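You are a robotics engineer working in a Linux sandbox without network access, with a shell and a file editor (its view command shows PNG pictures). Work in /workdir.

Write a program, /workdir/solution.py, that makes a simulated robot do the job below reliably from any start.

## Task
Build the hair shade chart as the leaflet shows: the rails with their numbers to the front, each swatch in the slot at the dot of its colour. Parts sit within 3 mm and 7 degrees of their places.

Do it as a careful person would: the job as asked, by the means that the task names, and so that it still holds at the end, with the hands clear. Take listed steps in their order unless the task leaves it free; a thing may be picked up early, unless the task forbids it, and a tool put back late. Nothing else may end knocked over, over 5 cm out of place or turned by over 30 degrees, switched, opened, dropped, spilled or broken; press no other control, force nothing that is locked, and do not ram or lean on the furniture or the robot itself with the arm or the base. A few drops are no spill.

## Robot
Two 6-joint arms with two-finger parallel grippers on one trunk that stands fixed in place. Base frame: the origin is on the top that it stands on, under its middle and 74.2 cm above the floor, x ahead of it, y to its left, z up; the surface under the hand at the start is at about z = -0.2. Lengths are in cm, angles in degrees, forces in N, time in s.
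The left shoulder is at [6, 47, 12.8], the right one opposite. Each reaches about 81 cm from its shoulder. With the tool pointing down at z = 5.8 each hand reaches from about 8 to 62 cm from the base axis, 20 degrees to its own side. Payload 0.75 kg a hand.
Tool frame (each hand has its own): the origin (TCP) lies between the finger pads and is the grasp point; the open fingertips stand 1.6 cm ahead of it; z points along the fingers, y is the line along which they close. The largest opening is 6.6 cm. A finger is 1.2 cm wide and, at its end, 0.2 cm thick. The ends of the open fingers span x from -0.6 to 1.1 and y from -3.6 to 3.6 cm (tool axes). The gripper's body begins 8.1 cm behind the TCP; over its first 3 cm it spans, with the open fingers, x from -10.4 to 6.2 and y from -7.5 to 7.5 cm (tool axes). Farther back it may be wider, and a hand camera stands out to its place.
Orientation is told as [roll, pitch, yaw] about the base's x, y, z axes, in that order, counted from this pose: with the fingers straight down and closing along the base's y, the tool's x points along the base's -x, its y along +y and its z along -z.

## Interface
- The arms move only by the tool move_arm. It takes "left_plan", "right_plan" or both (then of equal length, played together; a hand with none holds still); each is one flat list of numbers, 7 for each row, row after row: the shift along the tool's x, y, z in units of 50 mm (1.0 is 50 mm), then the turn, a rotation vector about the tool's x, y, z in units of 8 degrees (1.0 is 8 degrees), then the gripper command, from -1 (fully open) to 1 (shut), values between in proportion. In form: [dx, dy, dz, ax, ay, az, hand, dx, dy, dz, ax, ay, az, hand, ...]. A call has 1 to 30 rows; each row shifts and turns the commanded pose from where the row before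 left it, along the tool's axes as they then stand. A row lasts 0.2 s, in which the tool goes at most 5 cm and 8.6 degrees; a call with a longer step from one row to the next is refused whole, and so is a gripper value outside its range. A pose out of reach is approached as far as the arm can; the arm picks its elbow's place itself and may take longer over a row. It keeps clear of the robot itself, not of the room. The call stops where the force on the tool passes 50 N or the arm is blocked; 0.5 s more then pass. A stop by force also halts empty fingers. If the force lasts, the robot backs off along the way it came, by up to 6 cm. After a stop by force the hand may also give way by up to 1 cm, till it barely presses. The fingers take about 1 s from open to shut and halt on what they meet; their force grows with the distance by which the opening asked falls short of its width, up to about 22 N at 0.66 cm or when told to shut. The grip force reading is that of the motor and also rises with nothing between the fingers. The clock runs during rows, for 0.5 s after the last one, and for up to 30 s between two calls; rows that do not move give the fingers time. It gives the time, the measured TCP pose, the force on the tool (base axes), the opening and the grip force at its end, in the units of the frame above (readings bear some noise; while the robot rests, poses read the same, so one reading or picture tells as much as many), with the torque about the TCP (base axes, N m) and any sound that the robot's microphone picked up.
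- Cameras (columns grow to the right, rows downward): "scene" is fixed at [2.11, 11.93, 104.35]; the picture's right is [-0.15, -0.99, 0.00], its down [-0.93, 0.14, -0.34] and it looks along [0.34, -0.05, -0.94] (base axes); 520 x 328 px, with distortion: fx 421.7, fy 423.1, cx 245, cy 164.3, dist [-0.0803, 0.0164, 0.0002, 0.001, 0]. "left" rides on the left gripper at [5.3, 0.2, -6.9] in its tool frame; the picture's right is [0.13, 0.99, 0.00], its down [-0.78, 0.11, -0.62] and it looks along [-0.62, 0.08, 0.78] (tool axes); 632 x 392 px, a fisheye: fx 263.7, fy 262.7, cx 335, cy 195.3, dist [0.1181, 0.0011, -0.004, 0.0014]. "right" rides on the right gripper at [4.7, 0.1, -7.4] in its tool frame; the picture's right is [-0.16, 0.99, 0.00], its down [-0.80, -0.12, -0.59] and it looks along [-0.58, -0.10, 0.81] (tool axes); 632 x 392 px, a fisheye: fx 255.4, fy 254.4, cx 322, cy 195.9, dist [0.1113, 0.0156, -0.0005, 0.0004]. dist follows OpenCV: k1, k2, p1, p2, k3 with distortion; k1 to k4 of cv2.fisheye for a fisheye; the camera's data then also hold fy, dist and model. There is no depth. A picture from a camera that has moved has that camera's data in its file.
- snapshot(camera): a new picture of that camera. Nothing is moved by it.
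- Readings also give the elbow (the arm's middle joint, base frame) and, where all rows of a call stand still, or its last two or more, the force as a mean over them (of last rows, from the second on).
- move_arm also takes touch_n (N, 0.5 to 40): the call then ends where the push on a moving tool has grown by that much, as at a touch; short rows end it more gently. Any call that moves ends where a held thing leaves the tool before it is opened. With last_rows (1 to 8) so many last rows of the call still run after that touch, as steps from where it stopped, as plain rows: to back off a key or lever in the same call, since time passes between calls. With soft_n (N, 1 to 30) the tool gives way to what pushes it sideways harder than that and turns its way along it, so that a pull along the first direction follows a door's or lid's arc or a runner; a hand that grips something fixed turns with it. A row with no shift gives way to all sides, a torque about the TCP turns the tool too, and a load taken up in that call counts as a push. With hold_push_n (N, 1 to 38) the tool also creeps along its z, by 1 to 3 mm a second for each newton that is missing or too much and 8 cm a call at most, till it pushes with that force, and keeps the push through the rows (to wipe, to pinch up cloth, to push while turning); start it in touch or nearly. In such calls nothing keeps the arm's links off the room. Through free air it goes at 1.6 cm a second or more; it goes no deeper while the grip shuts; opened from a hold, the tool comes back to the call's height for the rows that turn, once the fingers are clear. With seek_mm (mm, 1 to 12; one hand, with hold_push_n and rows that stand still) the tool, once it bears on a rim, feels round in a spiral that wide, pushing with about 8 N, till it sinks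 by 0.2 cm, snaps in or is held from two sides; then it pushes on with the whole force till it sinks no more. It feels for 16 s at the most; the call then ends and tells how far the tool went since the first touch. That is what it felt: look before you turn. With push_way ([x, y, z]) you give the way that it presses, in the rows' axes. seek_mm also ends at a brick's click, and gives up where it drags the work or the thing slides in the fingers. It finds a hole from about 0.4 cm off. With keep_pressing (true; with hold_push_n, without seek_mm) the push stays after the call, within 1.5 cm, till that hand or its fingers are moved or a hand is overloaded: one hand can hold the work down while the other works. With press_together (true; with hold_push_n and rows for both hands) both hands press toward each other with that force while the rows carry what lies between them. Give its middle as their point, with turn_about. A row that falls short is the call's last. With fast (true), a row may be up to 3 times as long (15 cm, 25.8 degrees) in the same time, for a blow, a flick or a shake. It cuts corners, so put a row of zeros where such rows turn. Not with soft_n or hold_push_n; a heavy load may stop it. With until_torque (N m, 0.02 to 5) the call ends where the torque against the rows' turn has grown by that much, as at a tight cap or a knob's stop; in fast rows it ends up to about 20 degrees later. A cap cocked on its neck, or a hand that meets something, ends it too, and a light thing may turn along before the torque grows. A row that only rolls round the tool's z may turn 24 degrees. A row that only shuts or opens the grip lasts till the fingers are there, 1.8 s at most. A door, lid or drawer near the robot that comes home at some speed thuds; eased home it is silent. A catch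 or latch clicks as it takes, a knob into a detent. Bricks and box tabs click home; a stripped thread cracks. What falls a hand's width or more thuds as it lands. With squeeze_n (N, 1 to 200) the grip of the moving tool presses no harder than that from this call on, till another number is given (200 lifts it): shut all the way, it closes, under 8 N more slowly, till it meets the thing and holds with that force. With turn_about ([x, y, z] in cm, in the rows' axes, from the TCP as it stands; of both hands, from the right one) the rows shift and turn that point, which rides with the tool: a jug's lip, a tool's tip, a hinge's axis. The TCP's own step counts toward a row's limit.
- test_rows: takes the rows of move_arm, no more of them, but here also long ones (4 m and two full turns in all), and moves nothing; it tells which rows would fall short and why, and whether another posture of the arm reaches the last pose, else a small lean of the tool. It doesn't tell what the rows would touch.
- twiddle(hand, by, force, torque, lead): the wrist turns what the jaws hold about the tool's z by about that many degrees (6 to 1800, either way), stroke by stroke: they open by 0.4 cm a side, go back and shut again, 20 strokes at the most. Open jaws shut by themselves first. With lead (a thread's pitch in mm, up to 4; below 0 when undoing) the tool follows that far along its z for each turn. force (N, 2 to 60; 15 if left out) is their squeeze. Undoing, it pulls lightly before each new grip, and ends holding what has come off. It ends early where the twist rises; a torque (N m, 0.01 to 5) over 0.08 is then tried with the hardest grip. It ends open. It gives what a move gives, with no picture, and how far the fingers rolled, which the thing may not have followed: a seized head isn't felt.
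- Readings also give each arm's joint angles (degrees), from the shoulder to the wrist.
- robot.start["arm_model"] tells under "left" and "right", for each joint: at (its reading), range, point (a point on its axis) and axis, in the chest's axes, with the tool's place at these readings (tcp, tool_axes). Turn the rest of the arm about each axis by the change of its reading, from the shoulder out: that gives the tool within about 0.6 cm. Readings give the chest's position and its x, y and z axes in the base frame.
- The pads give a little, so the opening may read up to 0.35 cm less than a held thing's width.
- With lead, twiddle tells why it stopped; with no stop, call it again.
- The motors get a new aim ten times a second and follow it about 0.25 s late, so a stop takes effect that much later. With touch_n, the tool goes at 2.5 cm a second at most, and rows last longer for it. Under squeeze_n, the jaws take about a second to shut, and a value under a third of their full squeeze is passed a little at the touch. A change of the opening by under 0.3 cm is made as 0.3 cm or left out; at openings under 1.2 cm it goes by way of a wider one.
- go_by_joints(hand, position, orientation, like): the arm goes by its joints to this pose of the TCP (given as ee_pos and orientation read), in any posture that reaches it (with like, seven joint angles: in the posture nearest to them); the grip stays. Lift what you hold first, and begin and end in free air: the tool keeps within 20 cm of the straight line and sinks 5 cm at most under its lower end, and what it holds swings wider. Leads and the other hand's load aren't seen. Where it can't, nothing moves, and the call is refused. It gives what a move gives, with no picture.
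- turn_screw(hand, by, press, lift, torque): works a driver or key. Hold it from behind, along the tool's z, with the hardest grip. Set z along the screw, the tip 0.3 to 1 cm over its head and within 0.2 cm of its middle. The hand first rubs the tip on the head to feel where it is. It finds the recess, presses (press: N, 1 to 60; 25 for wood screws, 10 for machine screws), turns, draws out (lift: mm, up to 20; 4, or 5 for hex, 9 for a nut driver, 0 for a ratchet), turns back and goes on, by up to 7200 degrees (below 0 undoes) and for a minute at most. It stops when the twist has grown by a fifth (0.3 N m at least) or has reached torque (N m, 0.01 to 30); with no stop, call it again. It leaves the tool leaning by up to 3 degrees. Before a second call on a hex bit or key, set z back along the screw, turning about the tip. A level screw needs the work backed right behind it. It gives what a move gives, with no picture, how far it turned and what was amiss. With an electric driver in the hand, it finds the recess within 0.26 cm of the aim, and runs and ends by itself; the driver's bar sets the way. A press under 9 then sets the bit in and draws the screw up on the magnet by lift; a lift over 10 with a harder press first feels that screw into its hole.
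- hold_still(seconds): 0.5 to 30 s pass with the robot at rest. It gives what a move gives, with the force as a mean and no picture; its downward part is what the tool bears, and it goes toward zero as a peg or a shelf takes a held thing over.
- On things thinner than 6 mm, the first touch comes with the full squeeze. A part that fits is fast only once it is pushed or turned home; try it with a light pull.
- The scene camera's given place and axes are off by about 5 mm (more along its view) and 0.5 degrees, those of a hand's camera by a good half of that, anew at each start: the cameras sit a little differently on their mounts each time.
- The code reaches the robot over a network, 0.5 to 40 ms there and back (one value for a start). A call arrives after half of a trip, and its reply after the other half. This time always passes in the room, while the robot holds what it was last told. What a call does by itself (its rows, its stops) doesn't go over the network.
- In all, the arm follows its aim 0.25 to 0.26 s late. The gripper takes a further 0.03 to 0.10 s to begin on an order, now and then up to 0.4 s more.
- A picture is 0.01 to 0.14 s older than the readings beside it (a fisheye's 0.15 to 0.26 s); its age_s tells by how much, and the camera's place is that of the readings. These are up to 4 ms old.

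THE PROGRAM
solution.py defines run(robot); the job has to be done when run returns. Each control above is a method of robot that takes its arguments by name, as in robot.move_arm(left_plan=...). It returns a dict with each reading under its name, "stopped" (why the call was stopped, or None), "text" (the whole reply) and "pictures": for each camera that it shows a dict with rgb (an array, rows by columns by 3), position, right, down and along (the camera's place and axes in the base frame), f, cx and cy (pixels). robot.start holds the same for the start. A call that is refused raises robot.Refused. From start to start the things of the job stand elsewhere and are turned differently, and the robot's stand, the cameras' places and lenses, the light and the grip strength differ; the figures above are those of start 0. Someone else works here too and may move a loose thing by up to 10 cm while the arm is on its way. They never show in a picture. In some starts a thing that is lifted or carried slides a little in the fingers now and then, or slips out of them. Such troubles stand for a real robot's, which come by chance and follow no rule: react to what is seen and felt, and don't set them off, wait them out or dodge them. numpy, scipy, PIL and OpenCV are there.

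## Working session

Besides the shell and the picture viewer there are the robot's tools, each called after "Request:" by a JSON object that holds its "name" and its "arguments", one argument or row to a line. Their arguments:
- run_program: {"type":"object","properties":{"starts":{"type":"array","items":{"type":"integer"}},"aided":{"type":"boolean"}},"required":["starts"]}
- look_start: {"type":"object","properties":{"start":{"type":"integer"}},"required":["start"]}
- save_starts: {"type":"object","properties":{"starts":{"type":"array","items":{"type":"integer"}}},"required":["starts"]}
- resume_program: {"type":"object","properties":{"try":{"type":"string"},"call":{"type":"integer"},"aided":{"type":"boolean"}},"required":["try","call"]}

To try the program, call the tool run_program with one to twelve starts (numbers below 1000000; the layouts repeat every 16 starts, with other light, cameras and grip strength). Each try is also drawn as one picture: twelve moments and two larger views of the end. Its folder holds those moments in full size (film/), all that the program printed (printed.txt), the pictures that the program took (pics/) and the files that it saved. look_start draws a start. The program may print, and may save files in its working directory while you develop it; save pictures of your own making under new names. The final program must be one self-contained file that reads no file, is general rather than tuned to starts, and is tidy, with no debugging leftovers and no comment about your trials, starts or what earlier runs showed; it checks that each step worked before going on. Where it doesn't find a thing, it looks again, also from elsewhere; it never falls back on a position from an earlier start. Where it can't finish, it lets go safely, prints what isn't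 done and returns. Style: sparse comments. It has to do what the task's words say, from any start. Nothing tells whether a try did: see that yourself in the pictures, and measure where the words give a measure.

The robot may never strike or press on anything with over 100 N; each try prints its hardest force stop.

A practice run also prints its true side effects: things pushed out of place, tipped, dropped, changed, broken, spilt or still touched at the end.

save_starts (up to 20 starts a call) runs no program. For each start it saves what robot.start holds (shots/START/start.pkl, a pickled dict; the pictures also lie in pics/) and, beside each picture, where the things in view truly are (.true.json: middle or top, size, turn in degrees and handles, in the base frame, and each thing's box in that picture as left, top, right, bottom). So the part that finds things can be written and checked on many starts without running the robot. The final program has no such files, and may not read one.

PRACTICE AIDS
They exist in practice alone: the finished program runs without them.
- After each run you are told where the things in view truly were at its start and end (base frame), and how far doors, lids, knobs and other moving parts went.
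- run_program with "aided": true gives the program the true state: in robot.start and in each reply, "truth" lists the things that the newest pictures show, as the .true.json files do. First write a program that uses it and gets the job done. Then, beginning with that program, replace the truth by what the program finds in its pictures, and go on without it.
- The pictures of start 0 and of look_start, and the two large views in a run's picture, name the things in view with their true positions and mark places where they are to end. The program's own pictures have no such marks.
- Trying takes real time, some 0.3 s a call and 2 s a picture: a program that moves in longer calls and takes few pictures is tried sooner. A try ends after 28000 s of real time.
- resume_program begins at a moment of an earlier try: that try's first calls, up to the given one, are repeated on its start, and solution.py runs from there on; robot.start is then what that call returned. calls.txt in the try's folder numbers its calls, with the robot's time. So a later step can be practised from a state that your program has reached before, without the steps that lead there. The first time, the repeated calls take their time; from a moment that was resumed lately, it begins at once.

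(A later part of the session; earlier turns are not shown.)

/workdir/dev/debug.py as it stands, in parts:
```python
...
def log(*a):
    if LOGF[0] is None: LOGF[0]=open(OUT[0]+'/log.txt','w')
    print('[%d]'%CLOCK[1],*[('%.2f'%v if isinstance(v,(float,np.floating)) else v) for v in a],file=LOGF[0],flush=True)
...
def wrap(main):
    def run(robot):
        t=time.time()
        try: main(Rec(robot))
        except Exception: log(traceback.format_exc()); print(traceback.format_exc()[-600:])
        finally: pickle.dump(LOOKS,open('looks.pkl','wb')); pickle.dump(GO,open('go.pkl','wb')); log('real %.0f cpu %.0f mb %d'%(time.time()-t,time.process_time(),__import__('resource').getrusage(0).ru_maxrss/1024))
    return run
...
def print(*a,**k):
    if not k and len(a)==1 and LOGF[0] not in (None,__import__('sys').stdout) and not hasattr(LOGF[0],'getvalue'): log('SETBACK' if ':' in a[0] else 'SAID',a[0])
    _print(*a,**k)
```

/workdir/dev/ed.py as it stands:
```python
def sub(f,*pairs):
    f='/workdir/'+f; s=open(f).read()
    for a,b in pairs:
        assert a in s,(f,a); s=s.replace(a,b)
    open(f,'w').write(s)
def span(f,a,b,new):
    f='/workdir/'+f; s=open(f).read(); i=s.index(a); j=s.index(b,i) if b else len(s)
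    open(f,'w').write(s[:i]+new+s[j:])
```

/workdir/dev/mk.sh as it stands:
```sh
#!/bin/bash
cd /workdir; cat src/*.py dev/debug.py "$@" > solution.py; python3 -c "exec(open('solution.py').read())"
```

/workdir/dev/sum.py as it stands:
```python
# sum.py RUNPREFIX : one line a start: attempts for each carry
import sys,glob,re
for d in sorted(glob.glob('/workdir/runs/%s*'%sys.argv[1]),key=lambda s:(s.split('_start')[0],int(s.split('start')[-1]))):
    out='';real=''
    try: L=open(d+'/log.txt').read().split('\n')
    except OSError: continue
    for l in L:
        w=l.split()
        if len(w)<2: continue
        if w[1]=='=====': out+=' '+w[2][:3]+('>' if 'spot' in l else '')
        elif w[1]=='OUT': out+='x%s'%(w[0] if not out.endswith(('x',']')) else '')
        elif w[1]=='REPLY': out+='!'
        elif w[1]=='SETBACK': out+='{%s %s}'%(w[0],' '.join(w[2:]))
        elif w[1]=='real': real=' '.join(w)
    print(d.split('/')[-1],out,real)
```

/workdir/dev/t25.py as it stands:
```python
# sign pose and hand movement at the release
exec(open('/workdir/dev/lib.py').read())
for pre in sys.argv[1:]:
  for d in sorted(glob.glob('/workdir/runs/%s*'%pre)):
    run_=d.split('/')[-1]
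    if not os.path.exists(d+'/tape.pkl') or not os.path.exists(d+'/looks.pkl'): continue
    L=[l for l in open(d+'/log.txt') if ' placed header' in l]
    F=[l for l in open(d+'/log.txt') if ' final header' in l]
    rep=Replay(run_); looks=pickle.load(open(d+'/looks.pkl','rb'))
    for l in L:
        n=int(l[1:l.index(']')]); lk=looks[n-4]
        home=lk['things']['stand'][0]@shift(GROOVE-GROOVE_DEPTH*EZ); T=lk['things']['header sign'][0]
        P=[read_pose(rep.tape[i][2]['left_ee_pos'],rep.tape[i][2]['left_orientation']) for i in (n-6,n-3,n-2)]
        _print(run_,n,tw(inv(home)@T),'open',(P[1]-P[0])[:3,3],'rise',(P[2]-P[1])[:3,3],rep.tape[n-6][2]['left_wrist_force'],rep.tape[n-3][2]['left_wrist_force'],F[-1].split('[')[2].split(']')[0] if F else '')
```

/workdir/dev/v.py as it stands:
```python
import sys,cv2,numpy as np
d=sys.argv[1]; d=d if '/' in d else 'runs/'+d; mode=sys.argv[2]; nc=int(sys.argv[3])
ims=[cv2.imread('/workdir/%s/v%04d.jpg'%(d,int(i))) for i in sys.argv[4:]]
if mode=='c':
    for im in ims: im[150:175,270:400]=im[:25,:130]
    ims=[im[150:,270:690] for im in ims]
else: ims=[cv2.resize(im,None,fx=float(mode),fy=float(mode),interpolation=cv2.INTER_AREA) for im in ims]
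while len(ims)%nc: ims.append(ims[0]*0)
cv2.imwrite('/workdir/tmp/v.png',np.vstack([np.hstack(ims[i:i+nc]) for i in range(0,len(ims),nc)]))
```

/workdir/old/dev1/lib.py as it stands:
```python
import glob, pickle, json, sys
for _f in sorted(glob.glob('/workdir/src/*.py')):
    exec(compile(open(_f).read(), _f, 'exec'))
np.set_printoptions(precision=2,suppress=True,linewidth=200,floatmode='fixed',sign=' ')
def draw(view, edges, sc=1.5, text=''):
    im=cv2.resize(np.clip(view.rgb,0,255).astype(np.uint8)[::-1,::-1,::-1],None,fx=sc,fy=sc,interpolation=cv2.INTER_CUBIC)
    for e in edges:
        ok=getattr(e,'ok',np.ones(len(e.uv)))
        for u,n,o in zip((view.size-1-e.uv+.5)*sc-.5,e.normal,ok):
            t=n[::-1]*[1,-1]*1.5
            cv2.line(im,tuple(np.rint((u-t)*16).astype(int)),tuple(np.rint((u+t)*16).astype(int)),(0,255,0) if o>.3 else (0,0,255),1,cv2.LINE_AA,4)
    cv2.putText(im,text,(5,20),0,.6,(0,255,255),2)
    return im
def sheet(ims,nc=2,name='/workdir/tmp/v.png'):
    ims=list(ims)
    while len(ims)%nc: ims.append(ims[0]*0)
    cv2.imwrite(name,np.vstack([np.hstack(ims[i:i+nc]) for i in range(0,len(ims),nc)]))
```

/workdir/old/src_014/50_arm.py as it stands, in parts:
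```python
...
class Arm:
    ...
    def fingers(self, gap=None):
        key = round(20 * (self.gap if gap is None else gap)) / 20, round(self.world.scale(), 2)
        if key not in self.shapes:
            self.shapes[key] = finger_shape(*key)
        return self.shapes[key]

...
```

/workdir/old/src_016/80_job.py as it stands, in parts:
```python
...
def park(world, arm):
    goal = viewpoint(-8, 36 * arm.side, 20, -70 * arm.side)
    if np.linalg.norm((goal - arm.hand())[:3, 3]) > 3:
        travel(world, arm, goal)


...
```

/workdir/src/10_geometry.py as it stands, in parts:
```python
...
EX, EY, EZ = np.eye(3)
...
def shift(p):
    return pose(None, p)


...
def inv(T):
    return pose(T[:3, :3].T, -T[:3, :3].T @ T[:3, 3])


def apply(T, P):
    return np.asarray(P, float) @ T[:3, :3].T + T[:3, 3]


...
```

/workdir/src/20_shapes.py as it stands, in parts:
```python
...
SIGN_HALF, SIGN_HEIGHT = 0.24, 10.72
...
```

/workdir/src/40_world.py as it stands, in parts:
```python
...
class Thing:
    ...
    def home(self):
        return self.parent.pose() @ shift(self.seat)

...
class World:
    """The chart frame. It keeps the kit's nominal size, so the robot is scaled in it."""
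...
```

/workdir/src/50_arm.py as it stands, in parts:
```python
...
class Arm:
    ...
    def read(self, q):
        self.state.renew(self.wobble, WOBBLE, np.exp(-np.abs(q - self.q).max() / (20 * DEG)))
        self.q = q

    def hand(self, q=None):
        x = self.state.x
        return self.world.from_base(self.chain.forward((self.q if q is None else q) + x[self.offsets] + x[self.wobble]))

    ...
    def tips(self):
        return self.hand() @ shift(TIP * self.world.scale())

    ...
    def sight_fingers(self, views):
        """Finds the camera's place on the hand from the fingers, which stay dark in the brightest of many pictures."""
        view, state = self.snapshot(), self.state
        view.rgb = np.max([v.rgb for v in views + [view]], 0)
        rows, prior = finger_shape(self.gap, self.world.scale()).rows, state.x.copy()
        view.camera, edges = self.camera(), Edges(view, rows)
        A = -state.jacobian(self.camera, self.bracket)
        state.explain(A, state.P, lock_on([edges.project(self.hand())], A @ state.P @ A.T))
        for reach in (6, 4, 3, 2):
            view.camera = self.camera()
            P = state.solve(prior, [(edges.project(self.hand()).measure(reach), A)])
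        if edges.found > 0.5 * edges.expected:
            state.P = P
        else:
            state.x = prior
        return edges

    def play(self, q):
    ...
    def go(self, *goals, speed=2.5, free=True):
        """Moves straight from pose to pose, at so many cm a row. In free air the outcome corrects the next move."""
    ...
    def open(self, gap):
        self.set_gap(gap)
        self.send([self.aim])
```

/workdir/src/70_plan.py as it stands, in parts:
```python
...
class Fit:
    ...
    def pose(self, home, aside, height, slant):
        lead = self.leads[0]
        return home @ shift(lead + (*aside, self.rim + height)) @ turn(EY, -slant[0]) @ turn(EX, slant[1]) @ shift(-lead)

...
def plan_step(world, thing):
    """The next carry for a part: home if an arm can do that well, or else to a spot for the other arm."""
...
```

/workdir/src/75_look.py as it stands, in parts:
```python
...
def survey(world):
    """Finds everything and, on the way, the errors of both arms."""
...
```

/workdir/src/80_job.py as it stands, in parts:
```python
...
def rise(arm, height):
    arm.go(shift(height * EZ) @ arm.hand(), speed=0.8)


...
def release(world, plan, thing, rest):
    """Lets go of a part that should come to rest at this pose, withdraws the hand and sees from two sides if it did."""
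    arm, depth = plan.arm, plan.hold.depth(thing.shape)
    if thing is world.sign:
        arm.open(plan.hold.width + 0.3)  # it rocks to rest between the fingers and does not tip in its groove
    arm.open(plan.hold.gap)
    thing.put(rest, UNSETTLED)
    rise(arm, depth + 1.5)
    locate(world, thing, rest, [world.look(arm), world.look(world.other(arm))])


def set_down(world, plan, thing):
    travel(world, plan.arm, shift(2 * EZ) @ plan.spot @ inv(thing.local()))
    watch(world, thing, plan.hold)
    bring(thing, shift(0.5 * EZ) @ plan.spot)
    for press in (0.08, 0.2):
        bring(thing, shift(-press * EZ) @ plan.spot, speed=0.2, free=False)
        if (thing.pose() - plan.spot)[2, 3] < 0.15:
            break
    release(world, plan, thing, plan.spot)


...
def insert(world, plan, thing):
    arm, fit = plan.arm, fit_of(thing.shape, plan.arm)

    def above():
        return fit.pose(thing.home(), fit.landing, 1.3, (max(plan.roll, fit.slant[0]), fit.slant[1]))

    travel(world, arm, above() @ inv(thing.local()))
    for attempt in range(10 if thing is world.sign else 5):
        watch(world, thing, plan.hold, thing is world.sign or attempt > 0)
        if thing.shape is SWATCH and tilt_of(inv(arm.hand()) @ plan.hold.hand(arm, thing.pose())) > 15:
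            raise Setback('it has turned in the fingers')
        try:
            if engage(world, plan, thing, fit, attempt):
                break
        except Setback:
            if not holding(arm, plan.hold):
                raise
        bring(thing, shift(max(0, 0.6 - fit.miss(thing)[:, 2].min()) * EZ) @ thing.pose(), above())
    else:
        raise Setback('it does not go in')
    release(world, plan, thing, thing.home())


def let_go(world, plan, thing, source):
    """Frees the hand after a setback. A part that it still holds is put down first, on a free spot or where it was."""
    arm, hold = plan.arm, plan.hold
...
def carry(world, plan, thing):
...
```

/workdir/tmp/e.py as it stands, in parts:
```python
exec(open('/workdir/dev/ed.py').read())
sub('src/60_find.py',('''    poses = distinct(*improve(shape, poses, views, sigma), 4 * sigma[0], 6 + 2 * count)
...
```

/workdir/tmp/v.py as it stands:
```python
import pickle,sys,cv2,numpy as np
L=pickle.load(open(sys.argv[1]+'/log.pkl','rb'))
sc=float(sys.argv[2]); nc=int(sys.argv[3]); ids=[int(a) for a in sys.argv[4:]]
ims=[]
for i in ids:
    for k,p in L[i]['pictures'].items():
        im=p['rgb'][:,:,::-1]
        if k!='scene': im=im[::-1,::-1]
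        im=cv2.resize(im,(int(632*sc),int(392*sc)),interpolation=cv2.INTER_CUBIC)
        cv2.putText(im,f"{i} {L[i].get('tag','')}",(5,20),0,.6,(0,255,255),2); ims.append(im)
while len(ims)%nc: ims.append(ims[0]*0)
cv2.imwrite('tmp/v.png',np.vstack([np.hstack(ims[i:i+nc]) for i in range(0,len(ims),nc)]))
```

Request:
{"name": "run_program", "arguments": {
  "starts": [142,144,146,147],
  "aided": true
}}

```text
start 142: the program ran to its end; ended at 396 s after 220 calls; force stops 0; side effects: none; picture: runs/025_start142/film.png
truly, at the start (base frame, cm): header sign middle [51.9, 29.8, 5.5], turned 83.0 degrees; natural shade rail middle [45.4, 30.2, 1.2], turned -90.0 degrees; hair swatch middle [42.1, -24.5, 3.7], turned 83.0 degrees; hair swatch middle [25.4, -27.2, 3.7], turned -97.0 degrees; hair swatch middle [40.5, -15.4, 3.7], turned 90.0 degrees; hair swatch middle [26.5, -18.0, 3.7], turned -97.0 degrees; hair swatch middle [38.8, -33.3, 3.7], turned 96.0 degrees; warm shade rail middle [37.7, 30.6, 1.2], turned -97.0 degrees; hair swatch middle [34.0, -23.5, 3.7], turned -100.0 degrees; hair swatch middle [34.5, -19.0, 3.7], turned 80.0 degrees; hair swatch middle [25.9, -22.6, 3.7], turned -97.0 degrees; hair swatch middle [24.9, -31.7, 3.7], turned -97.0 degrees; hair swatch middle [35.1, -14.4, 3.7], turned 83.0 degrees; cool shade rail middle [31.0, 32.3, 1.2], turned -97.0 degrees; hair swatch middle [30.9, -32.6, 3.7], turned -99.0 degrees; hair swatch middle [27.0, -13.5, 3.7], turned -97.0 degrees
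truly, at the end (base frame, cm): header sign middle [45.1, 2.7, 10.4], turned 83.0 degrees; natural shade rail middle [45.4, 30.2, 1.2], turned -90.0 degrees; hair swatch middle [42.1, -24.5, 3.7], turned 83.0 degrees; hair swatch middle [25.4, -27.2, 3.7], turned -97.0 degrees; hair swatch middle [40.5, -15.4, 3.7], turned 90.0 degrees; hair swatch middle [26.5, -18.0, 3.7], turned -97.0 degrees; hair swatch middle [38.8, -33.3, 3.7], turned 96.0 degrees; warm shade rail middle [37.7, 30.5, 1.2], turned -97.0 degrees; hair swatch middle [34.0, -23.6, 3.7], turned -100.0 degrees; hair swatch middle [34.5, -19.0, 3.7], turned 80.0 degrees; hair swatch middle [25.9, -22.6, 3.7], turned -97.0 degrees; hair swatch middle [24.9, -31.7, 3.7], turned -97.0 degrees; hair swatch middle [35.1, -14.4, 3.7], turned 83.0 degrees; cool shade rail middle [31.0, 32.2, 1.2], turned -97.0 degrees; hair swatch middle [31.0, -32.7, 3.7], turned -99.0 degrees; hair swatch middle [27.0, -13.5, 3.7], turned -97.0 degrees
leans [-1.5, 3.5, 2.2, 0.1, 0.2]

start 144: the program ran to its end; ended at 333 s after 184 calls; force stops 0; side effects: none; picture: runs/025_start144/film.png
truly, at the start (base frame, cm): header sign middle [45.9, 39.4, 5.9], turned 96.0 degrees; natural shade rail middle [38.5, 39.6, 1.4], turned 88.0 degrees; hair swatch middle [37.3, -13.0, 4.1], turned 96.0 degrees; hair swatch middle [29.8, -23.3, 4.1], turned -84.0 degrees; hair swatch middle [38.2, -22.5, 4.1], turned 89.0 degrees; hair swatch middle [28.8, -13.8, 4.1], turned -84.0 degrees; hair swatch middle [38.7, -27.2, 4.1], turned -84.0 degrees; warm shade rail middle [29.1, 39.0, 1.4], turned 96.0 degrees; hair swatch middle [45.7, -12.1, 4.1], turned 96.0 degrees; hair swatch middle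 [45.2, -7.4, 4.1], turned 96.0 degrees; hair swatch middle [29.3, -18.5, 4.1], turned -84.0 degrees; hair swatch middle [30.3, -28.0, 4.1], turned -84.0 degrees; hair swatch middle [39.7, -16.6, 4.1], turned 94.0 degrees; cool shade rail middle [22.2, 38.4, 1.4], turned -84.0 degrees; hair swatch middle [46.6, -21.6, 4.1], turned 96.0 degrees; hair swatch middle [28.4, -9.0, 4.1], turned -84.0 degrees
truly, at the end (base frame, cm): header sign middle [43.0, 11.3, 11.1], turned 96.0 degrees; natural shade rail middle [38.5, 39.5, 1.4], turned 88.0 degrees; hair swatch middle [37.3, -13.0, 4.1], turned 96.0 degrees; hair swatch middle [29.8, -23.3, 4.1], turned -84.0 degrees; hair swatch middle [38.2, -22.5, 4.1], turned 89.0 degrees; hair swatch middle [28.9, -13.8, 4.1], turned -84.0 degrees; hair swatch middle [38.7, -27.2, 4.1], turned -84.0 degrees; warm shade rail middle [29.1, 39.0, 1.4], turned 96.0 degrees; hair swatch middle [45.7, -12.1, 4.1], turned 96.0 degrees; hair swatch middle [45.2, -7.4, 4.1], turned 96.0 degrees; hair swatch middle [29.3, -18.6, 4.1], turned -84.0 degrees; hair swatch middle [39.7, -16.6, 4.1], turned 94.0 degrees; cool shade rail middle [22.2, 38.3, 1.4], turned -84.0 degrees; hair swatch middle [46.6, -21.6, 4.1], turned 96.0 degrees; hair swatch middle [28.4, -9.0, 4.1], turned -84.0 degrees; hair swatch middle [36.8, -8.2, 4.1], turned -90.0 degrees
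leans [-0.9, -1.9, 4.0, -1.2, -1.9]

start 146: the program ran to its end; ended at 321 s after 177 calls; force stops 0; side effects: none; picture: runs/025_start146/film.png
truly, at the start (base frame, cm): header sign middle [44.4, 34.1, 5.3], turned -83.0 degrees; natural shade rail middle [30.5, 30.5, 0.9], turned 96.0 degrees; hair swatch middle [41.0, -33.5, 3.5], turned 97.0 degrees; hair swatch middle [32.0, -29.8, 3.5], turned -83.0 degrees; hair swatch middle [39.2, -19.3, 3.5], turned -83.0 degrees; hair swatch middle [30.8, -20.4, 3.5], turned -83.0 degrees; hair swatch middle [44.8, -14.1, 3.5], turned 98.0 degrees; warm shade rail middle [36.6, 33.1, 0.9], turned 97.0 degrees; hair swatch middle [38.6, -14.6, 3.5], turned 97.0 degrees; hair swatch middle [38.1, -27.9, 3.5], turned -90.0 degrees; hair swatch middle [31.4, -25.1, 3.5], turned -83.0 degrees; hair swatch middle [32.6, -34.5, 3.5], turned -83.0 degrees; hair swatch middle [47.5, -18.3, 3.5], turned -83.0 degrees; cool shade rail middle [22.8, 31.4, 0.9], turned -83.0 degrees; hair swatch middle [47.2, -33.9, 3.5], turned 87.0 degrees; hair swatch middle [30.2, -15.7, 3.5], turned -83.0 degrees
truly, at the end (base frame, cm): header sign middle [44.2, 5.1, 10.5], turned -83.0 degrees; natural shade rail middle [30.5, 30.5, 0.9], turned 96.0 degrees; hair swatch middle [41.0, -33.5, 3.5], turned 97.0 degrees; hair swatch middle [32.0, -29.8, 3.5], turned -83.0 degrees; hair swatch middle [39.2, -19.3, 3.5], turned -83.0 degrees; hair swatch middle [30.8, -20.4, 3.5], turned -83.0 degrees; hair swatch middle [44.8, -14.1, 3.5], turned 98.0 degrees; warm shade rail middle [36.6, 33.1, 0.9], turned 97.0 degrees; hair swatch middle [38.6, -14.6, 3.5], turned 97.0 degrees; hair swatch middle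 [38.1, -27.9, 3.5], turned -90.0 degrees; hair swatch middle [31.4, -25.1, 3.5], turned -83.0 degrees; hair swatch middle [32.6, -34.5, 3.5], turned -83.0 degrees; hair swatch middle [47.5, -18.3, 3.5], turned -83.0 degrees; cool shade rail middle [22.8, 31.4, 0.9], turned -83.0 degrees; hair swatch middle [47.2, -33.9, 3.5], turned 87.0 degrees; hair swatch middle [30.2, -15.7, 3.5], turned -83.0 degrees
leans [-0.5, 1.0, 0.2, -0.1, -1.8]

start 147: the program ran to its end; ended at 356 s after 198 calls; force stops 0; side effects: none; picture: runs/025_start147/film.png
truly, at the start (base frame, cm): header sign middle [36.7, 26.9, 5.1], turned 102.0 degrees; natural shade rail middle [31.2, 24.8, 0.9], turned 93.0 degrees; hair swatch middle [37.3, -28.6, 3.4], turned 102.0 degrees; hair swatch middle [30.4, -34.7, 3.4], turned -78.0 degrees; hair swatch middle [35.3, -19.8, 3.4], turned 102.0 degrees; hair swatch middle [28.5, -25.9, 3.4], turned -78.0 degrees; hair swatch middle [39.2, -37.5, 3.4], turned 102.0 degrees; warm shade rail middle [22.9, 23.8, 0.9], turned 102.0 degrees; hair swatch middle [44.7, -36.0, 3.4], turned 108.0 degrees; hair swatch middle [44.1, -22.5, 3.4], turned -78.0 degrees; hair swatch middle [29.4, -30.3, 3.4], turned -78.0 degrees; hair swatch middle [31.4, -39.2, 3.4], turned -78.0 degrees; hair swatch middle [46.1, -31.3, 3.4], turned -79.0 degrees; cool shade rail middle [16.4, 22.4, 0.9], turned -78.0 degrees; hair swatch middle [36.3, -24.2, 3.4], turned 102.0 degrees; hair swatch middle [27.5, -21.5, 3.4], turned -78.0 degrees
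truly, at the end (base frame, cm): header sign middle [39.4, -0.6, 10.0], turned 102.0 degrees; natural shade rail middle [31.3, 24.8, 0.9], turned 93.0 degrees; hair swatch middle [37.3, -28.6, 3.4], turned 102.0 degrees; hair swatch middle [30.4, -34.8, 3.4], turned -78.0 degrees; hair swatch middle [35.3, -19.8, 3.4], turned 102.0 degrees; hair swatch middle [28.5, -25.9, 3.4], turned -78.0 degrees; hair swatch middle [39.2, -37.5, 3.4], turned 102.0 degrees; warm shade rail middle [22.9, 23.8, 0.9], turned 102.0 degrees; hair swatch middle [44.7, -36.0, 3.4], turned 108.0 degrees; hair swatch middle [44.1, -22.5, 3.4], turned -78.0 degrees; hair swatch middle [29.4, -30.3, 3.4], turned -78.0 degrees; hair swatch middle [31.4, -39.2, 3.4], turned -78.0 degrees; hair swatch middle [46.1, -31.3, 3.4], turned -79.0 degrees; cool shade rail middle [16.4, 22.4, 0.9], turned -78.0 degrees; hair swatch middle [36.3, -24.2, 3.4], turned 102.0 degrees; hair swatch middle [27.5, -21.5, 3.4], turned -78.0 degrees
leans [-5.2, -2.1, -0.7, 0.5, 3.2]
```

```bash
cd /workdir && export OMP_NUM_THREADS=1; python3 dev/sum.py 025; grep -h "placed" runs/025_*/log.txt | cut -c1-150; python3 dev/t24.py header 025; python3 dev/t25.py 025 | head -0
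```

```text
025_start142  hea hea heax[116] hea heax[199] [220] real 623 cpu 38 mb 542
025_start144  hea hea hea hea hea [184] real 493 cpu 30 mb 505
025_start146  hea hea hea hea hea [177] real 515 cpu 32 mb 503
025_start147  hea hea hea hea hea [198] real 554 cpu 32 mb 516
[66] placed header HOME 0.46 [-0.10 -0.02 -0.03 -0.04 -1.48  0.03] alt 0.75 [-0.95 -0.40 -0.01] st [ 0.04 -0.01  0.06]
[94] placed header HOME 0.43 [-0.04 -0.03 -0.00  0.01  3.47  0.02] alt 0.00 [ 0.00  0.00  0.00] st [ 0.03  0.01  0.02]
[142] placed header HOME 0.46 [-0.01 -0.03 -0.00  0.03  2.24 -0.02] alt 0.60 [-1.01 -0.20  0.04] st [ 0.03  0.02  0.02]
[170] placed header HOME 0.85 [ 0.01 -0.05 -0.02 -0.07  0.13  0.14] alt 0.00 [ 0.00  0.00  0.00] st [ 0.02  0.01 -0.11]
[218] placed header HOME 0.86 [ 0.00 -0.02 -0.02 -0.07  0.16  0.19] alt 0.46 [ 0.03 -0.04  1.68] st [ 0.03  0.02 -0.07]
[61] placed header HOME 0.48 [-0.12 -0.17 -0.04 -0.12 -0.93 -0.22] alt 0.64 [-1.06 -0.61 -0.02] st [ 0.04  0.02  0.07]
[86] placed header HOME 0.78 [ 0.41  0.14 -0.01 -0.46 -1.92  0.11] alt 0.50 [ 0.11  0.10  1.44] st [ 0.04  0.04  0.06]
[119] placed header HOME 0.64 [-0.11 -0.09 -0.06 -0.20  3.96 -0.11] alt 0.69 [ 1.26  0.12  0.17] st [ 0.04  0.04  0.05]
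[147] placed header HOME 0.81 [ 0.26  0.10 -0.01 -0.52 -1.15  0.02] alt 0.50 [ 0.02  0.01  1.55] st [ 0.04  0.05  0.06]
[181] placed header HOME 0.85 [ 0.06 -0.14 -0.03 -0.15 -1.86 -0.12] alt 0.57 [-0.01 -0.43  1.65] st [ 0.05  0.05  0.07]
[60] placed header HOME 0.80 [ 0.16  0.02 -0.05  0.03 -0.52  0.03] alt 0.56 [-0.31 -0.05  1.94] st [ 0.04  0.02  0.04]
[86] placed header HOME 0.83 [-0.14 -0.10 -0.05 -0.03  0.98 -0.03] alt 0.55 [ 0.02  0.31  1.63] st [ 0.04  0.02  0.06]
[114] placed header HOME 0.84 [-0.00  0.10 -0.04 -0.61  0.22 -0.67] alt 0.78 [ 0.96  0.39  0.00] st [ 0.04  0.02  0.09]
[143] placed header HOME 0.82 [ 0.06  0.22 -0.03 -0.51 -0.07 -0.61] alt 0.68 [-0.02  0.23  1.72] st [ 0.04  0.03  0.08]
[174] placed header HOME 0.57 [ 0.04 -0.08 -0.03  0.16 -1.78  0.03] alt 0.74 [-0.86 -0.24 -0.01] st [ 0.05  0.04  0.04]
[65] placed header HOME 0.47 [ 0.64  0.18  0.03 -0.53 -5.18 -0.27] alt 0.59 [-0.77 -0.52  2.00] st [ 0.03  0.04  0.04]
[94] placed header HOME 0.42 [ 0.02 -0.04 -0.02 -0.46 -2.13 -0.45] alt 0.59 [-1.14 -1.13  0.06] st [ 0.04  0.03  0.01]
[129] placed header HOME 0.49 [-0.38 -0.20 -0.03  0.03 -0.66 -0.22] alt 0.60 [ 0.05  0.06  1.65] st [ 0.04  0.02  0.00]
[167] placed header HOME 0.83 [-0.02 -0.09 -0.01  0.11  0.46 -0.10] alt 0.45 [ 0.43  0.20  1.71] st [ 0.06 -0.00 -0.02]
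[195] placed header HOME 0.51 [ 0.07  0.12 -0.01 -0.50  3.19 -0.49] alt 0.64 [-0.58 -0.61  0.16] st [ 0.06 -0.00 -0.04]
025_start142 66 ['HOME', '0.46']  | 0.74 x 0.04 z-0.02 l -2.3 | 0.46 x-0.10 z-0.08 l  0.4 | 0.43 x-0.25 z-0.17 l  4.4 alt  0.75 [-0.95 -0.40 -0.01] 
025_start142 94 ['HOME', '0.43']  | 0.49 x 0.10 z 0.16 l -3.3 | 0.43 x 0.29 z 0.08 l -1.7 | 0.80 x-0.04 z-0.00 l  3.5 alt  0.00 [ 0.00  0.00  0.00] 
025_start142 142 ['HOME', '0.46']  | 0.52 x 0.04 z 0.14 l -2.8 | 0.46 x 0.28 z 0.06 l -1.8 | 0.85 x 0.00 z-0.00 l  2.2 alt  0.60 [-1.01 -0.20  0.04] 
025_start142 170 ['HOME', '0.85']  | 0.52 x 0.18 z 0.10 l -4.0 | 0.85 x 0.01 z-0.02 l  0.1 | 0.41 x-0.11 z-0.12 l  3.2 alt  0.00 [ 0.00  0.00  0.00] 
025_start144 61 ['HOME', '0.48']  | 0.86 x 0.22 z-0.01 l -2.8 | 0.47 x-0.19 z-0.06 l  0.6 | 0.49 x 0.10 z-0.16 l  1.8 alt  0.64 [-1.06 -0.61 -0.02] 
025_start144 86 ['HOME', '0.78']  | 0.60 x 0.18 z 0.07 l -3.8 | 0.78 x 0.18 z-0.04 l -0.7 | 0.46 x-0.05 z-0.11 l  3.3 alt  0.50 [ 0.11  0.10  1.44] 
025_start144 119 ['HOME', '0.64']  | 0.49 x 0.13 z 0.20 l -4.0 | 0.64 x 0.22 z 0.05 l -1.1 | 0.84 x 0.06 z-0.02 l  3.1 alt  0.69 [ 1.26  0.12  0.17] 
025_start144 147 ['HOME', '0.81']  | 0.62 x 0.22 z 0.08 l -4.2 | 0.81 x 0.05 z-0.03 l  0.0 | 0.44 x-0.08 z-0.09 l  3.6 alt  0.50 [ 0.02  0.01  1.55] 
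025_start146 60 ['HOME', '0.80']  | 0.59 x 0.02 z 0.08 l -2.5 | 0.81 x 0.08 z-0.05 l -0.0 | 0.42 x 0.05 z-0.15 l  3.1 alt  0.56 [-0.31 -0.05  1.94] 
025_start146 86 ['HOME', '0.83']  | 0.58 x 0.30 z 0.10 l -4.4 | 0.83 x 0.06 z-0.05 l -0.0 | 0.50 x 0.14 z-0.12 l  1.3 alt  0.55 [ 0.02  0.31  1.63] 
025_start146 114 ['HOME', '0.84']  | 0.57 x 0.24 z 0.09 l -4.2 | 0.84 x 0.01 z-0.04 l  0.2 | 0.51 x 0.12 z-0.12 l  1.6 alt  0.78 [ 0.96  0.39  0.00] 
025_start146 143 ['HOME', '0.82']  | 0.56 x 0.28 z 0.10 l -4.2 | 0.82 x 0.07 z-0.04 l -0.1 | 0.51 x 0.15 z-0.11 l  1.2 alt  0.68 [-0.02  0.23  1.72] 
025_start147 65 ['HOME', '0.47']  | 0.84 x 0.16 z-0.00 l -2.6 | 0.46 x-0.12 z-0.04 l  0.6 | 0.37 x-0.18 z-0.12 l  3.9 alt  0.59 [-0.77 -0.52  2.00] 
025_start147 94 ['HOME', '0.42']  | 0.84 x 0.13 z-0.01 l -2.7 | 0.42 x-0.18 z-0.07 l  1.1 | 0.40 x-0.01 z-0.15 l  2.6 alt  0.59 [-1.14 -1.13  0.06] 
025_start147 129 ['HOME', '0.49']  | 0.85 x 0.14 z-0.01 l -3.4 | 0.49 x 0.19 z-0.13 l -0.7 | 0.50 x-0.01 z-0.18 l  2.1 alt  0.60 [ 0.05  0.06  1.65] 
025_start147 167 ['HOME', '0.83']  | 0.55 x 0.05 z 0.09 l -2.6 | 0.83 x 0.08 z-0.02 l  0.0 | 0.45 x-0.02 z-0.09 l  2.9 alt  0.45 [ 0.43  0.20  1.71] Traceback (most recent call last):
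  File "/workdir/dev/t25.py", line 11, in <module>
    n=int(l[1:l.index(']')]); lk=looks[n-4]
                                 ~~~~~^^^^^
KeyError: 62
```

```bash
cd /workdir && python3 - <<'EOF'
exec(open('dev/ed.py').read())
sub('src/80_job.py',("""    if thing is world.sign:
        arm.open(plan.hold.width + 0.3)  # it rocks to rest between the fingers and does not tip in its groove
""",""))
EOF
cat > dev/x7.py <<'EOF'
def main(robot):
    w=World(robot); survey(w); t=w.sign; plan=plan_step(w,t); carry(w,plan,t); arm,hold=plan.arm,plan.hold
    top=lambda:round(float(apply(inv(t.home())@t.pose(),SIGN_HEIGHT*EZ)[0]),2)
    out={k:[] for k in range(3)}; print('first %s'%top())
    for i in range(12):
        if abs(top())<.25:
            arm.go(hold.hand(arm,t.home()@shift((.5*(-1)**i,0,.5))),speed=.5); arm.open(.8); arm.open(hold.gap); rise(arm,3)
        for h in (1,0): arm.go(hold.hand(arm,t.home()@shift(h*EZ)),speed=.5)
        e=round(float((inv(t.home())@arm.tips())[0,3]),2)
        for g in ((0,),(0,.75),(.65,))[i%3]: arm.open(g); log('gap',arm.gap)
        release(w,plan,t,t.home()); out[i%3].append((e,top()))
    park(w,w.left)
    for k in out: print('%d %s'%(k,out[k]))
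run=wrap(main)
EOF
bash dev/mk.sh dev/x7.py
```

```text
(no output)
```

Request:
{"name": "run_program", "arguments": {
  "starts": [142,144,147],
  "aided": true
}}

```text
start 142: the program ran to its end; ended at 301 s after 175 calls; force stops 0; side effects: none; picture: runs/026_start142/film.png
truly, at the start (base frame, cm): header sign middle [51.9, 29.8, 5.5], turned 83.0 degrees; natural shade rail middle [45.4, 30.2, 1.2], turned -90.0 degrees; hair swatch middle [42.1, -24.5, 3.7], turned 83.0 degrees; hair swatch middle [25.4, -27.2, 3.7], turned -97.0 degrees; hair swatch middle [40.5, -15.4, 3.7], turned 90.0 degrees; hair swatch middle [26.5, -18.0, 3.7], turned -97.0 degrees; hair swatch middle [38.8, -33.3, 3.7], turned 96.0 degrees; warm shade rail middle [37.7, 30.6, 1.2], turned -97.0 degrees; hair swatch middle [34.0, -23.5, 3.7], turned -100.0 degrees; hair swatch middle [34.5, -19.0, 3.7], turned 80.0 degrees; hair swatch middle [25.9, -22.6, 3.7], turned -97.0 degrees; hair swatch middle [24.9, -31.7, 3.7], turned -97.0 degrees; hair swatch middle [35.1, -14.4, 3.7], turned 83.0 degrees; cool shade rail middle [31.0, 32.3, 1.2], turned -97.0 degrees; hair swatch middle [30.9, -32.6, 3.7], turned -99.0 degrees; hair swatch middle [27.0, -13.5, 3.7], turned -97.0 degrees
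truly, at the end (base frame, cm): header sign middle [45.3, 2.6, 10.4], turned 83.0 degrees; natural shade rail middle [45.4, 30.2, 1.2], turned -90.0 degrees; hair swatch middle [42.1, -24.5, 3.7], turned 83.0 degrees; hair swatch middle [25.4, -27.2, 3.7], turned -97.0 degrees; hair swatch middle [40.5, -15.4, 3.7], turned 90.0 degrees; hair swatch middle [26.5, -18.0, 3.7], turned -97.0 degrees; hair swatch middle [38.8, -33.3, 3.7], turned 96.0 degrees; warm shade rail middle [37.7, 30.6, 1.2], turned -97.0 degrees; hair swatch middle [34.0, -23.6, 3.7], turned -100.0 degrees; hair swatch middle [34.5, -19.0, 3.7], turned 80.0 degrees; hair swatch middle [25.9, -22.6, 3.7], turned -97.0 degrees; hair swatch middle [24.9, -31.7, 3.7], turned -97.0 degrees; hair swatch middle [35.1, -14.4, 3.7], turned 83.0 degrees; cool shade rail middle [31.0, 32.3, 1.2], turned -97.0 degrees; hair swatch middle [30.9, -32.7, 3.7], turned -99.0 degrees; hair swatch middle [27.0, -13.5, 3.7], turned -97.0 degrees
first -0.42
0 [(-0.02, -0.34), (0.06, -0.53), (0.02, 0.58), (-0.09, -0.23)]
1 [(-0.04, 0.03), (0.01, 0.06), (0.13, 0.08), (-0.1, 0.64)]
2 [(-0.05, 0.63), (-0.12, -0.53), (-0.05, -0.26), (0.06, 0.63)]

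start 144: the program ran to its end; ended at 335 s after 188 calls; force stops 0; side effects: none; picture: runs/026_start144/film.png
truly, at the start (base frame, cm): header sign middle [45.9, 39.4, 5.9], turned 96.0 degrees; natural shade rail middle [38.5, 39.6, 1.4], turned 88.0 degrees; hair swatch middle [37.3, -13.0, 4.1], turned 96.0 degrees; hair swatch middle [29.8, -23.3, 4.1], turned -84.0 degrees; hair swatch middle [38.2, -22.5, 4.1], turned 89.0 degrees; hair swatch middle [28.8, -13.8, 4.1], turned -84.0 degrees; hair swatch middle [38.7, -27.2, 4.1], turned -84.0 degrees; warm shade rail middle [29.1, 39.0, 1.4], turned 96.0 degrees; hair swatch middle [45.7, -12.1, 4.1], turned 96.0 degrees; hair swatch middle [45.2, -7.4, 4.1], turned 96.0 degrees; hair swatch middle [29.3, -18.5, 4.1], turned -84.0 degrees; hair swatch middle [30.3, -28.0, 4.1], turned -84.0 degrees; hair swatch middle [39.7, -16.6, 4.1], turned 94.0 degrees; cool shade rail middle [22.2, 38.4, 1.4], turned -84.0 degrees; hair swatch middle [46.6, -21.6, 4.1], turned 96.0 degrees; hair swatch middle [28.4, -9.0, 4.1], turned -84.0 degrees
truly, at the end (base frame, cm): header sign middle [43.2, 11.4, 11.1], turned 96.0 degrees; natural shade rail middle [38.5, 39.5, 1.4], turned 88.0 degrees; hair swatch middle [37.3, -13.0, 4.1], turned 96.0 degrees; hair swatch middle [29.8, -23.3, 4.1], turned -84.0 degrees; hair swatch middle [38.2, -22.5, 4.1], turned 89.0 degrees; hair swatch middle [28.8, -13.8, 4.1], turned -84.0 degrees; hair swatch middle [38.7, -27.2, 4.1], turned -84.0 degrees; warm shade rail middle [29.1, 39.0, 1.4], turned 96.0 degrees; hair swatch middle [45.7, -12.1, 4.1], turned 96.0 degrees; hair swatch middle [45.2, -7.4, 4.1], turned 96.0 degrees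; hair swatch middle [29.3, -18.5, 4.1], turned -84.0 degrees; hair swatch middle [39.7, -16.6, 4.1], turned 94.0 degrees; cool shade rail middle [22.2, 38.3, 1.4], turned -84.0 degrees; hair swatch middle [46.6, -21.6, 4.1], turned 96.0 degrees; hair swatch middle [28.4, -9.0, 4.1], turned -84.0 degrees; hair swatch middle [36.8, -8.2, 4.1], turned -90.0 degrees
first -0.29
0 [(0.07, 0.03), (0.01, 0.05), (0.08, 0.43), (0.06, -0.6)]
1 [(-0.14, 0.06), (0.05, -0.01), (0.01, 0.02), (-0.06, 0.02)]
2 [(-0.07, -0.02), (0.0, 0.09), (0.02, -0.02), (-0.13, 0.08)]

start 147: the program ran to its end; ended at 310 s after 180 calls; force stops 0; side effects: none; picture: runs/026_start147/film.png
truly, at the start (base frame, cm): header sign middle [36.7, 26.9, 5.1], turned 102.0 degrees; natural shade rail middle [31.2, 24.8, 0.9], turned 93.0 degrees; hair swatch middle [37.3, -28.6, 3.4], turned 102.0 degrees; hair swatch middle [30.4, -34.7, 3.4], turned -78.0 degrees; hair swatch middle [35.3, -19.8, 3.4], turned 102.0 degrees; hair swatch middle [28.5, -25.9, 3.4], turned -78.0 degrees; hair swatch middle [39.2, -37.5, 3.4], turned 102.0 degrees; warm shade rail middle [22.9, 23.8, 0.9], turned 102.0 degrees; hair swatch middle [44.7, -36.0, 3.4], turned 108.0 degrees; hair swatch middle [44.1, -22.5, 3.4], turned -78.0 degrees; hair swatch middle [29.4, -30.3, 3.4], turned -78.0 degrees; hair swatch middle [31.4, -39.2, 3.4], turned -78.0 degrees; hair swatch middle [46.1, -31.3, 3.4], turned -79.0 degrees; cool shade rail middle [16.4, 22.4, 0.9], turned -78.0 degrees; hair swatch middle [36.3, -24.2, 3.4], turned 102.0 degrees; hair swatch middle [27.5, -21.5, 3.4], turned -78.0 degrees
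truly, at the end (base frame, cm): header sign middle [39.0, -0.6, 10.0], turned 102.0 degrees; natural shade rail middle [31.2, 24.8, 0.9], turned 93.0 degrees; hair swatch middle [37.3, -28.6, 3.4], turned 102.0 degrees; hair swatch middle [30.4, -34.7, 3.4], turned -78.0 degrees; hair swatch middle [35.3, -19.8, 3.4], turned 102.0 degrees; hair swatch middle [28.5, -25.9, 3.4], turned -78.0 degrees; hair swatch middle [39.2, -37.5, 3.4], turned 102.0 degrees; warm shade rail middle [22.9, 23.8, 0.9], turned 102.0 degrees; hair swatch middle [44.7, -36.0, 3.4], turned 108.0 degrees; hair swatch middle [44.1, -22.5, 3.4], turned -78.0 degrees; hair swatch middle [29.4, -30.3, 3.4], turned -78.0 degrees; hair swatch middle [31.4, -39.2, 3.4], turned -78.0 degrees; hair swatch middle [46.1, -31.3, 3.4], turned -79.0 degrees; cool shade rail middle [16.4, 22.4, 0.9], turned -78.0 degrees; hair swatch middle [36.3, -24.2, 3.4], turned 102.0 degrees; hair swatch middle [27.5, -21.5, 3.4], turned -78.0 degrees
first 0.57
0 [(0.1, 0.04), (0.05, -0.52), (-0.11, 0.08), (0.16, -0.49)]
1 [(0.07, 0.12), (-0.15, -0.49), (0.09, 0.1), (0.07, 0.44)]
2 [(-0.03, 0.07), (-0.02, 0.12), (-0.17, -0.36), (-0.06, -0.24)]
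```

```bash
cd /workdir && python3 - <<'EOF'
exec(open('dev/ed.py').read())
sub('src/80_job.py',("""def set_down(world, plan, thing):""",'''def straighten(world, plan, sign):
    """Pinches the sign upright if it has tipped against the wall of its groove, and lets it settle in the fingers."""
    for _ in range(5):
        if not sign.mounted or abs(apply(inv(sign.home()) @ sign.pose(), SIGN_HEIGHT * EZ)[0]) < 0.35:
            return
        for height in (1, 0):
            plan.arm.go(plan.hold.hand(plan.arm, sign.home() @ shift(height * EZ)), speed=0.5)
        for gap in (0, plan.hold.width + 0.27):
            plan.arm.open(gap)
        release(world, plan, sign, sign.home())


def set_down(world, plan, thing):'''),
("""    release(world, plan, thing, thing.home())

""","""    release(world, plan, thing, thing.home())
    if thing is world.sign:
        straighten(world, plan, thing)

"""))
sub('src/50_arm.py',("""            state.x = prior
        return edges
""","""            state.x = prior
"""))
EOF
ls runs/024_start140/film | head -3; ls shots | head -50 | tr '\n' ' '; ls shots/200 shots/200/pics; python3 -c "
import cv2,glob
print(cv2.imread(sorted(glob.glob('/workdir/runs/024_start140/film/*'))[0]).shape)"; python3 dev/v.py 024_start140 0.5 3 5 7 9 11 13 15
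```

```text
00_0s.png
01_45s.png
02_81s.png
0 1 10 11 12 13 14 15 2 200 201 202 203 204 205 206 207 208 209 210 211 212 213 214 215 216 217 218 219 3 4 5 6 7 8 9 shots/200:
pics
start.pkl

shots/200/pics:
000_left.json
000_left.png
000_left.true.json
000_right.json
000_right.png
000_right.true.json
000_scene.json
000_scene.png
000_scene.true.json
(400, 640, 3)
```

View /workdir/tmp/v.png

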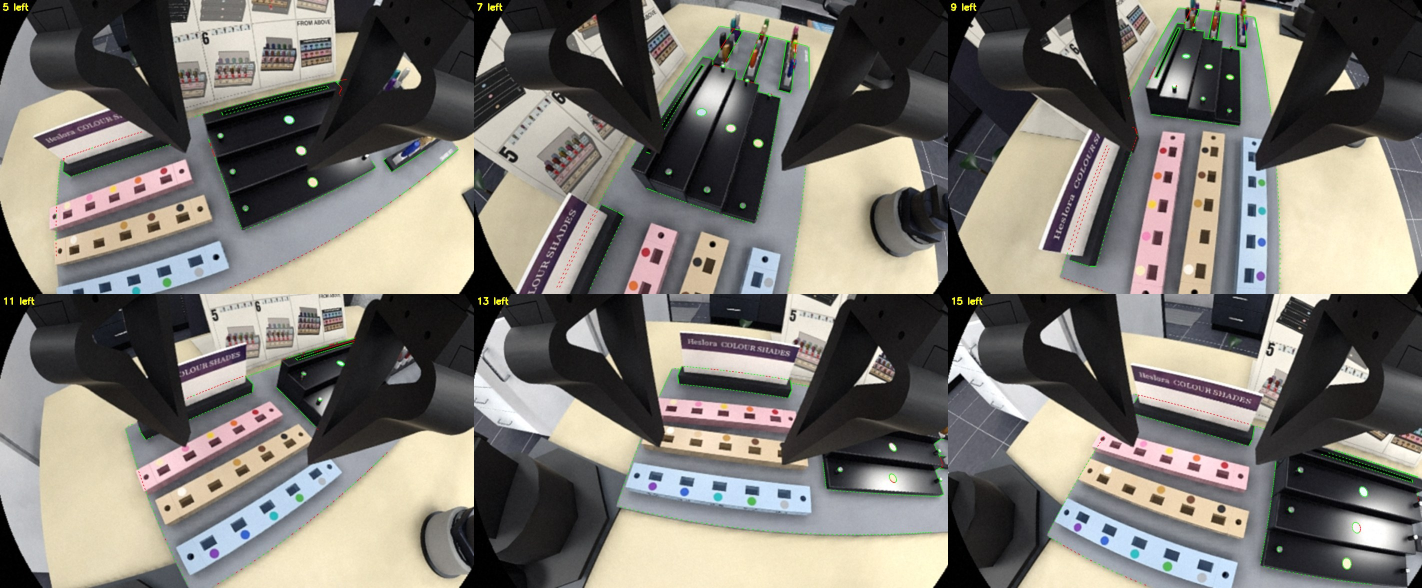

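```bash
cd /workdir && python3 - <<'EOF'
import cv2,glob,numpy as np
ims=[]
for d in sorted(glob.glob('runs/018_*')+glob.glob('runs/023_*')[:4]+glob.glob('runs/024_*')):
    f=sorted(glob.glob(d+'/film/00*'))
    if not f: continue
    im=cv2.imread(f[0])[85:325,80:340].copy(); cv2.putText(im,d[-3:],(2,230),0,.6,(0,255,255),2); ims.append(im)
while len(ims)%6: ims.append(ims[0]*0)
cv2.imwrite('tmp/v.png',np.vstack([np.hstack(ims[i:i+6]) for i in range(0,len(ims),6)]))
EOF
```

```text
(no output)
```

View /workdir/tmp/v.png

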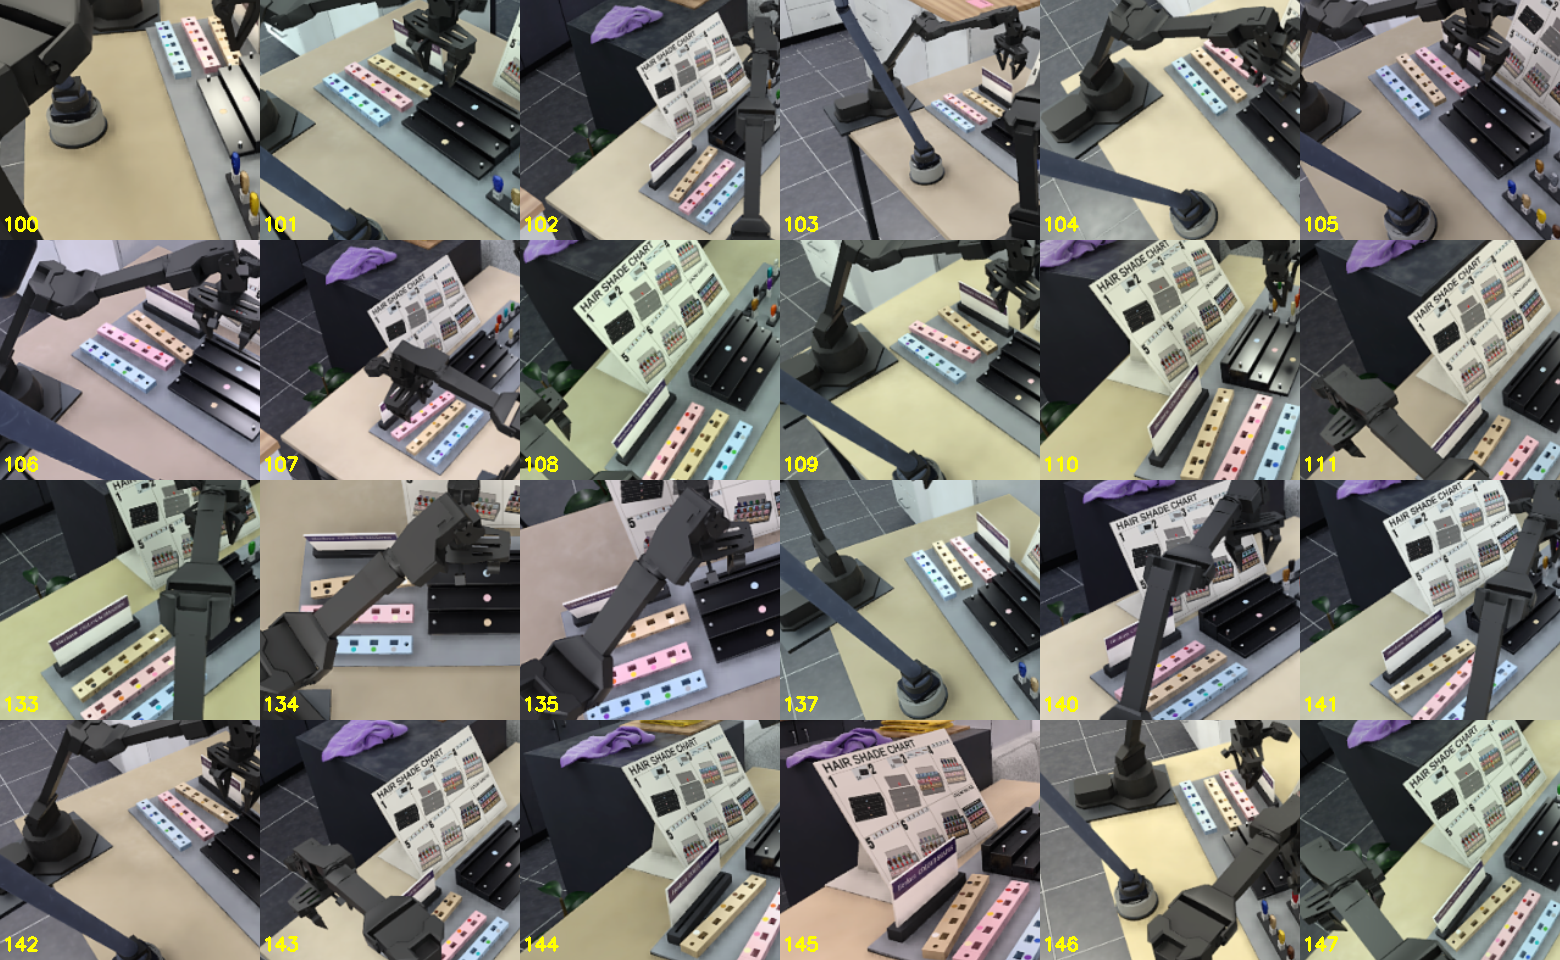

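```bash
cd /workdir && python3 - <<'EOF'
import cv2,glob,numpy as np,os
ims=[]
for d in sorted(glob.glob('runs/018_*')+glob.glob('runs/019_start11*')+glob.glob('runs/017_*')+glob.glob('runs/024_*')):
    try: l=[l for l in open(d+'/log.txt') if 'placed header' in l][0]
    except Exception: continue
    n=int(l[1:l.index(']')])-1
    im=cv2.imread(d+'/v%04d.jpg'%n)
    if im is None: continue
    im=cv2.resize(im[:,:400],None,fx=.5,fy=.5,interpolation=cv2.INTER_AREA); cv2.putText(im,d.split('start')[1],(150,20),0,.6,(0,255,255),2); ims.append(im)
ims=ims[-24:]
while len(ims)%8: ims.append(ims[0]*0)
cv2.imwrite('tmp/v.png',np.vstack([np.hstack(ims[i:i+8]) for i in range(0,len(ims),8)]))
EOF
```

```text
(no output)
```

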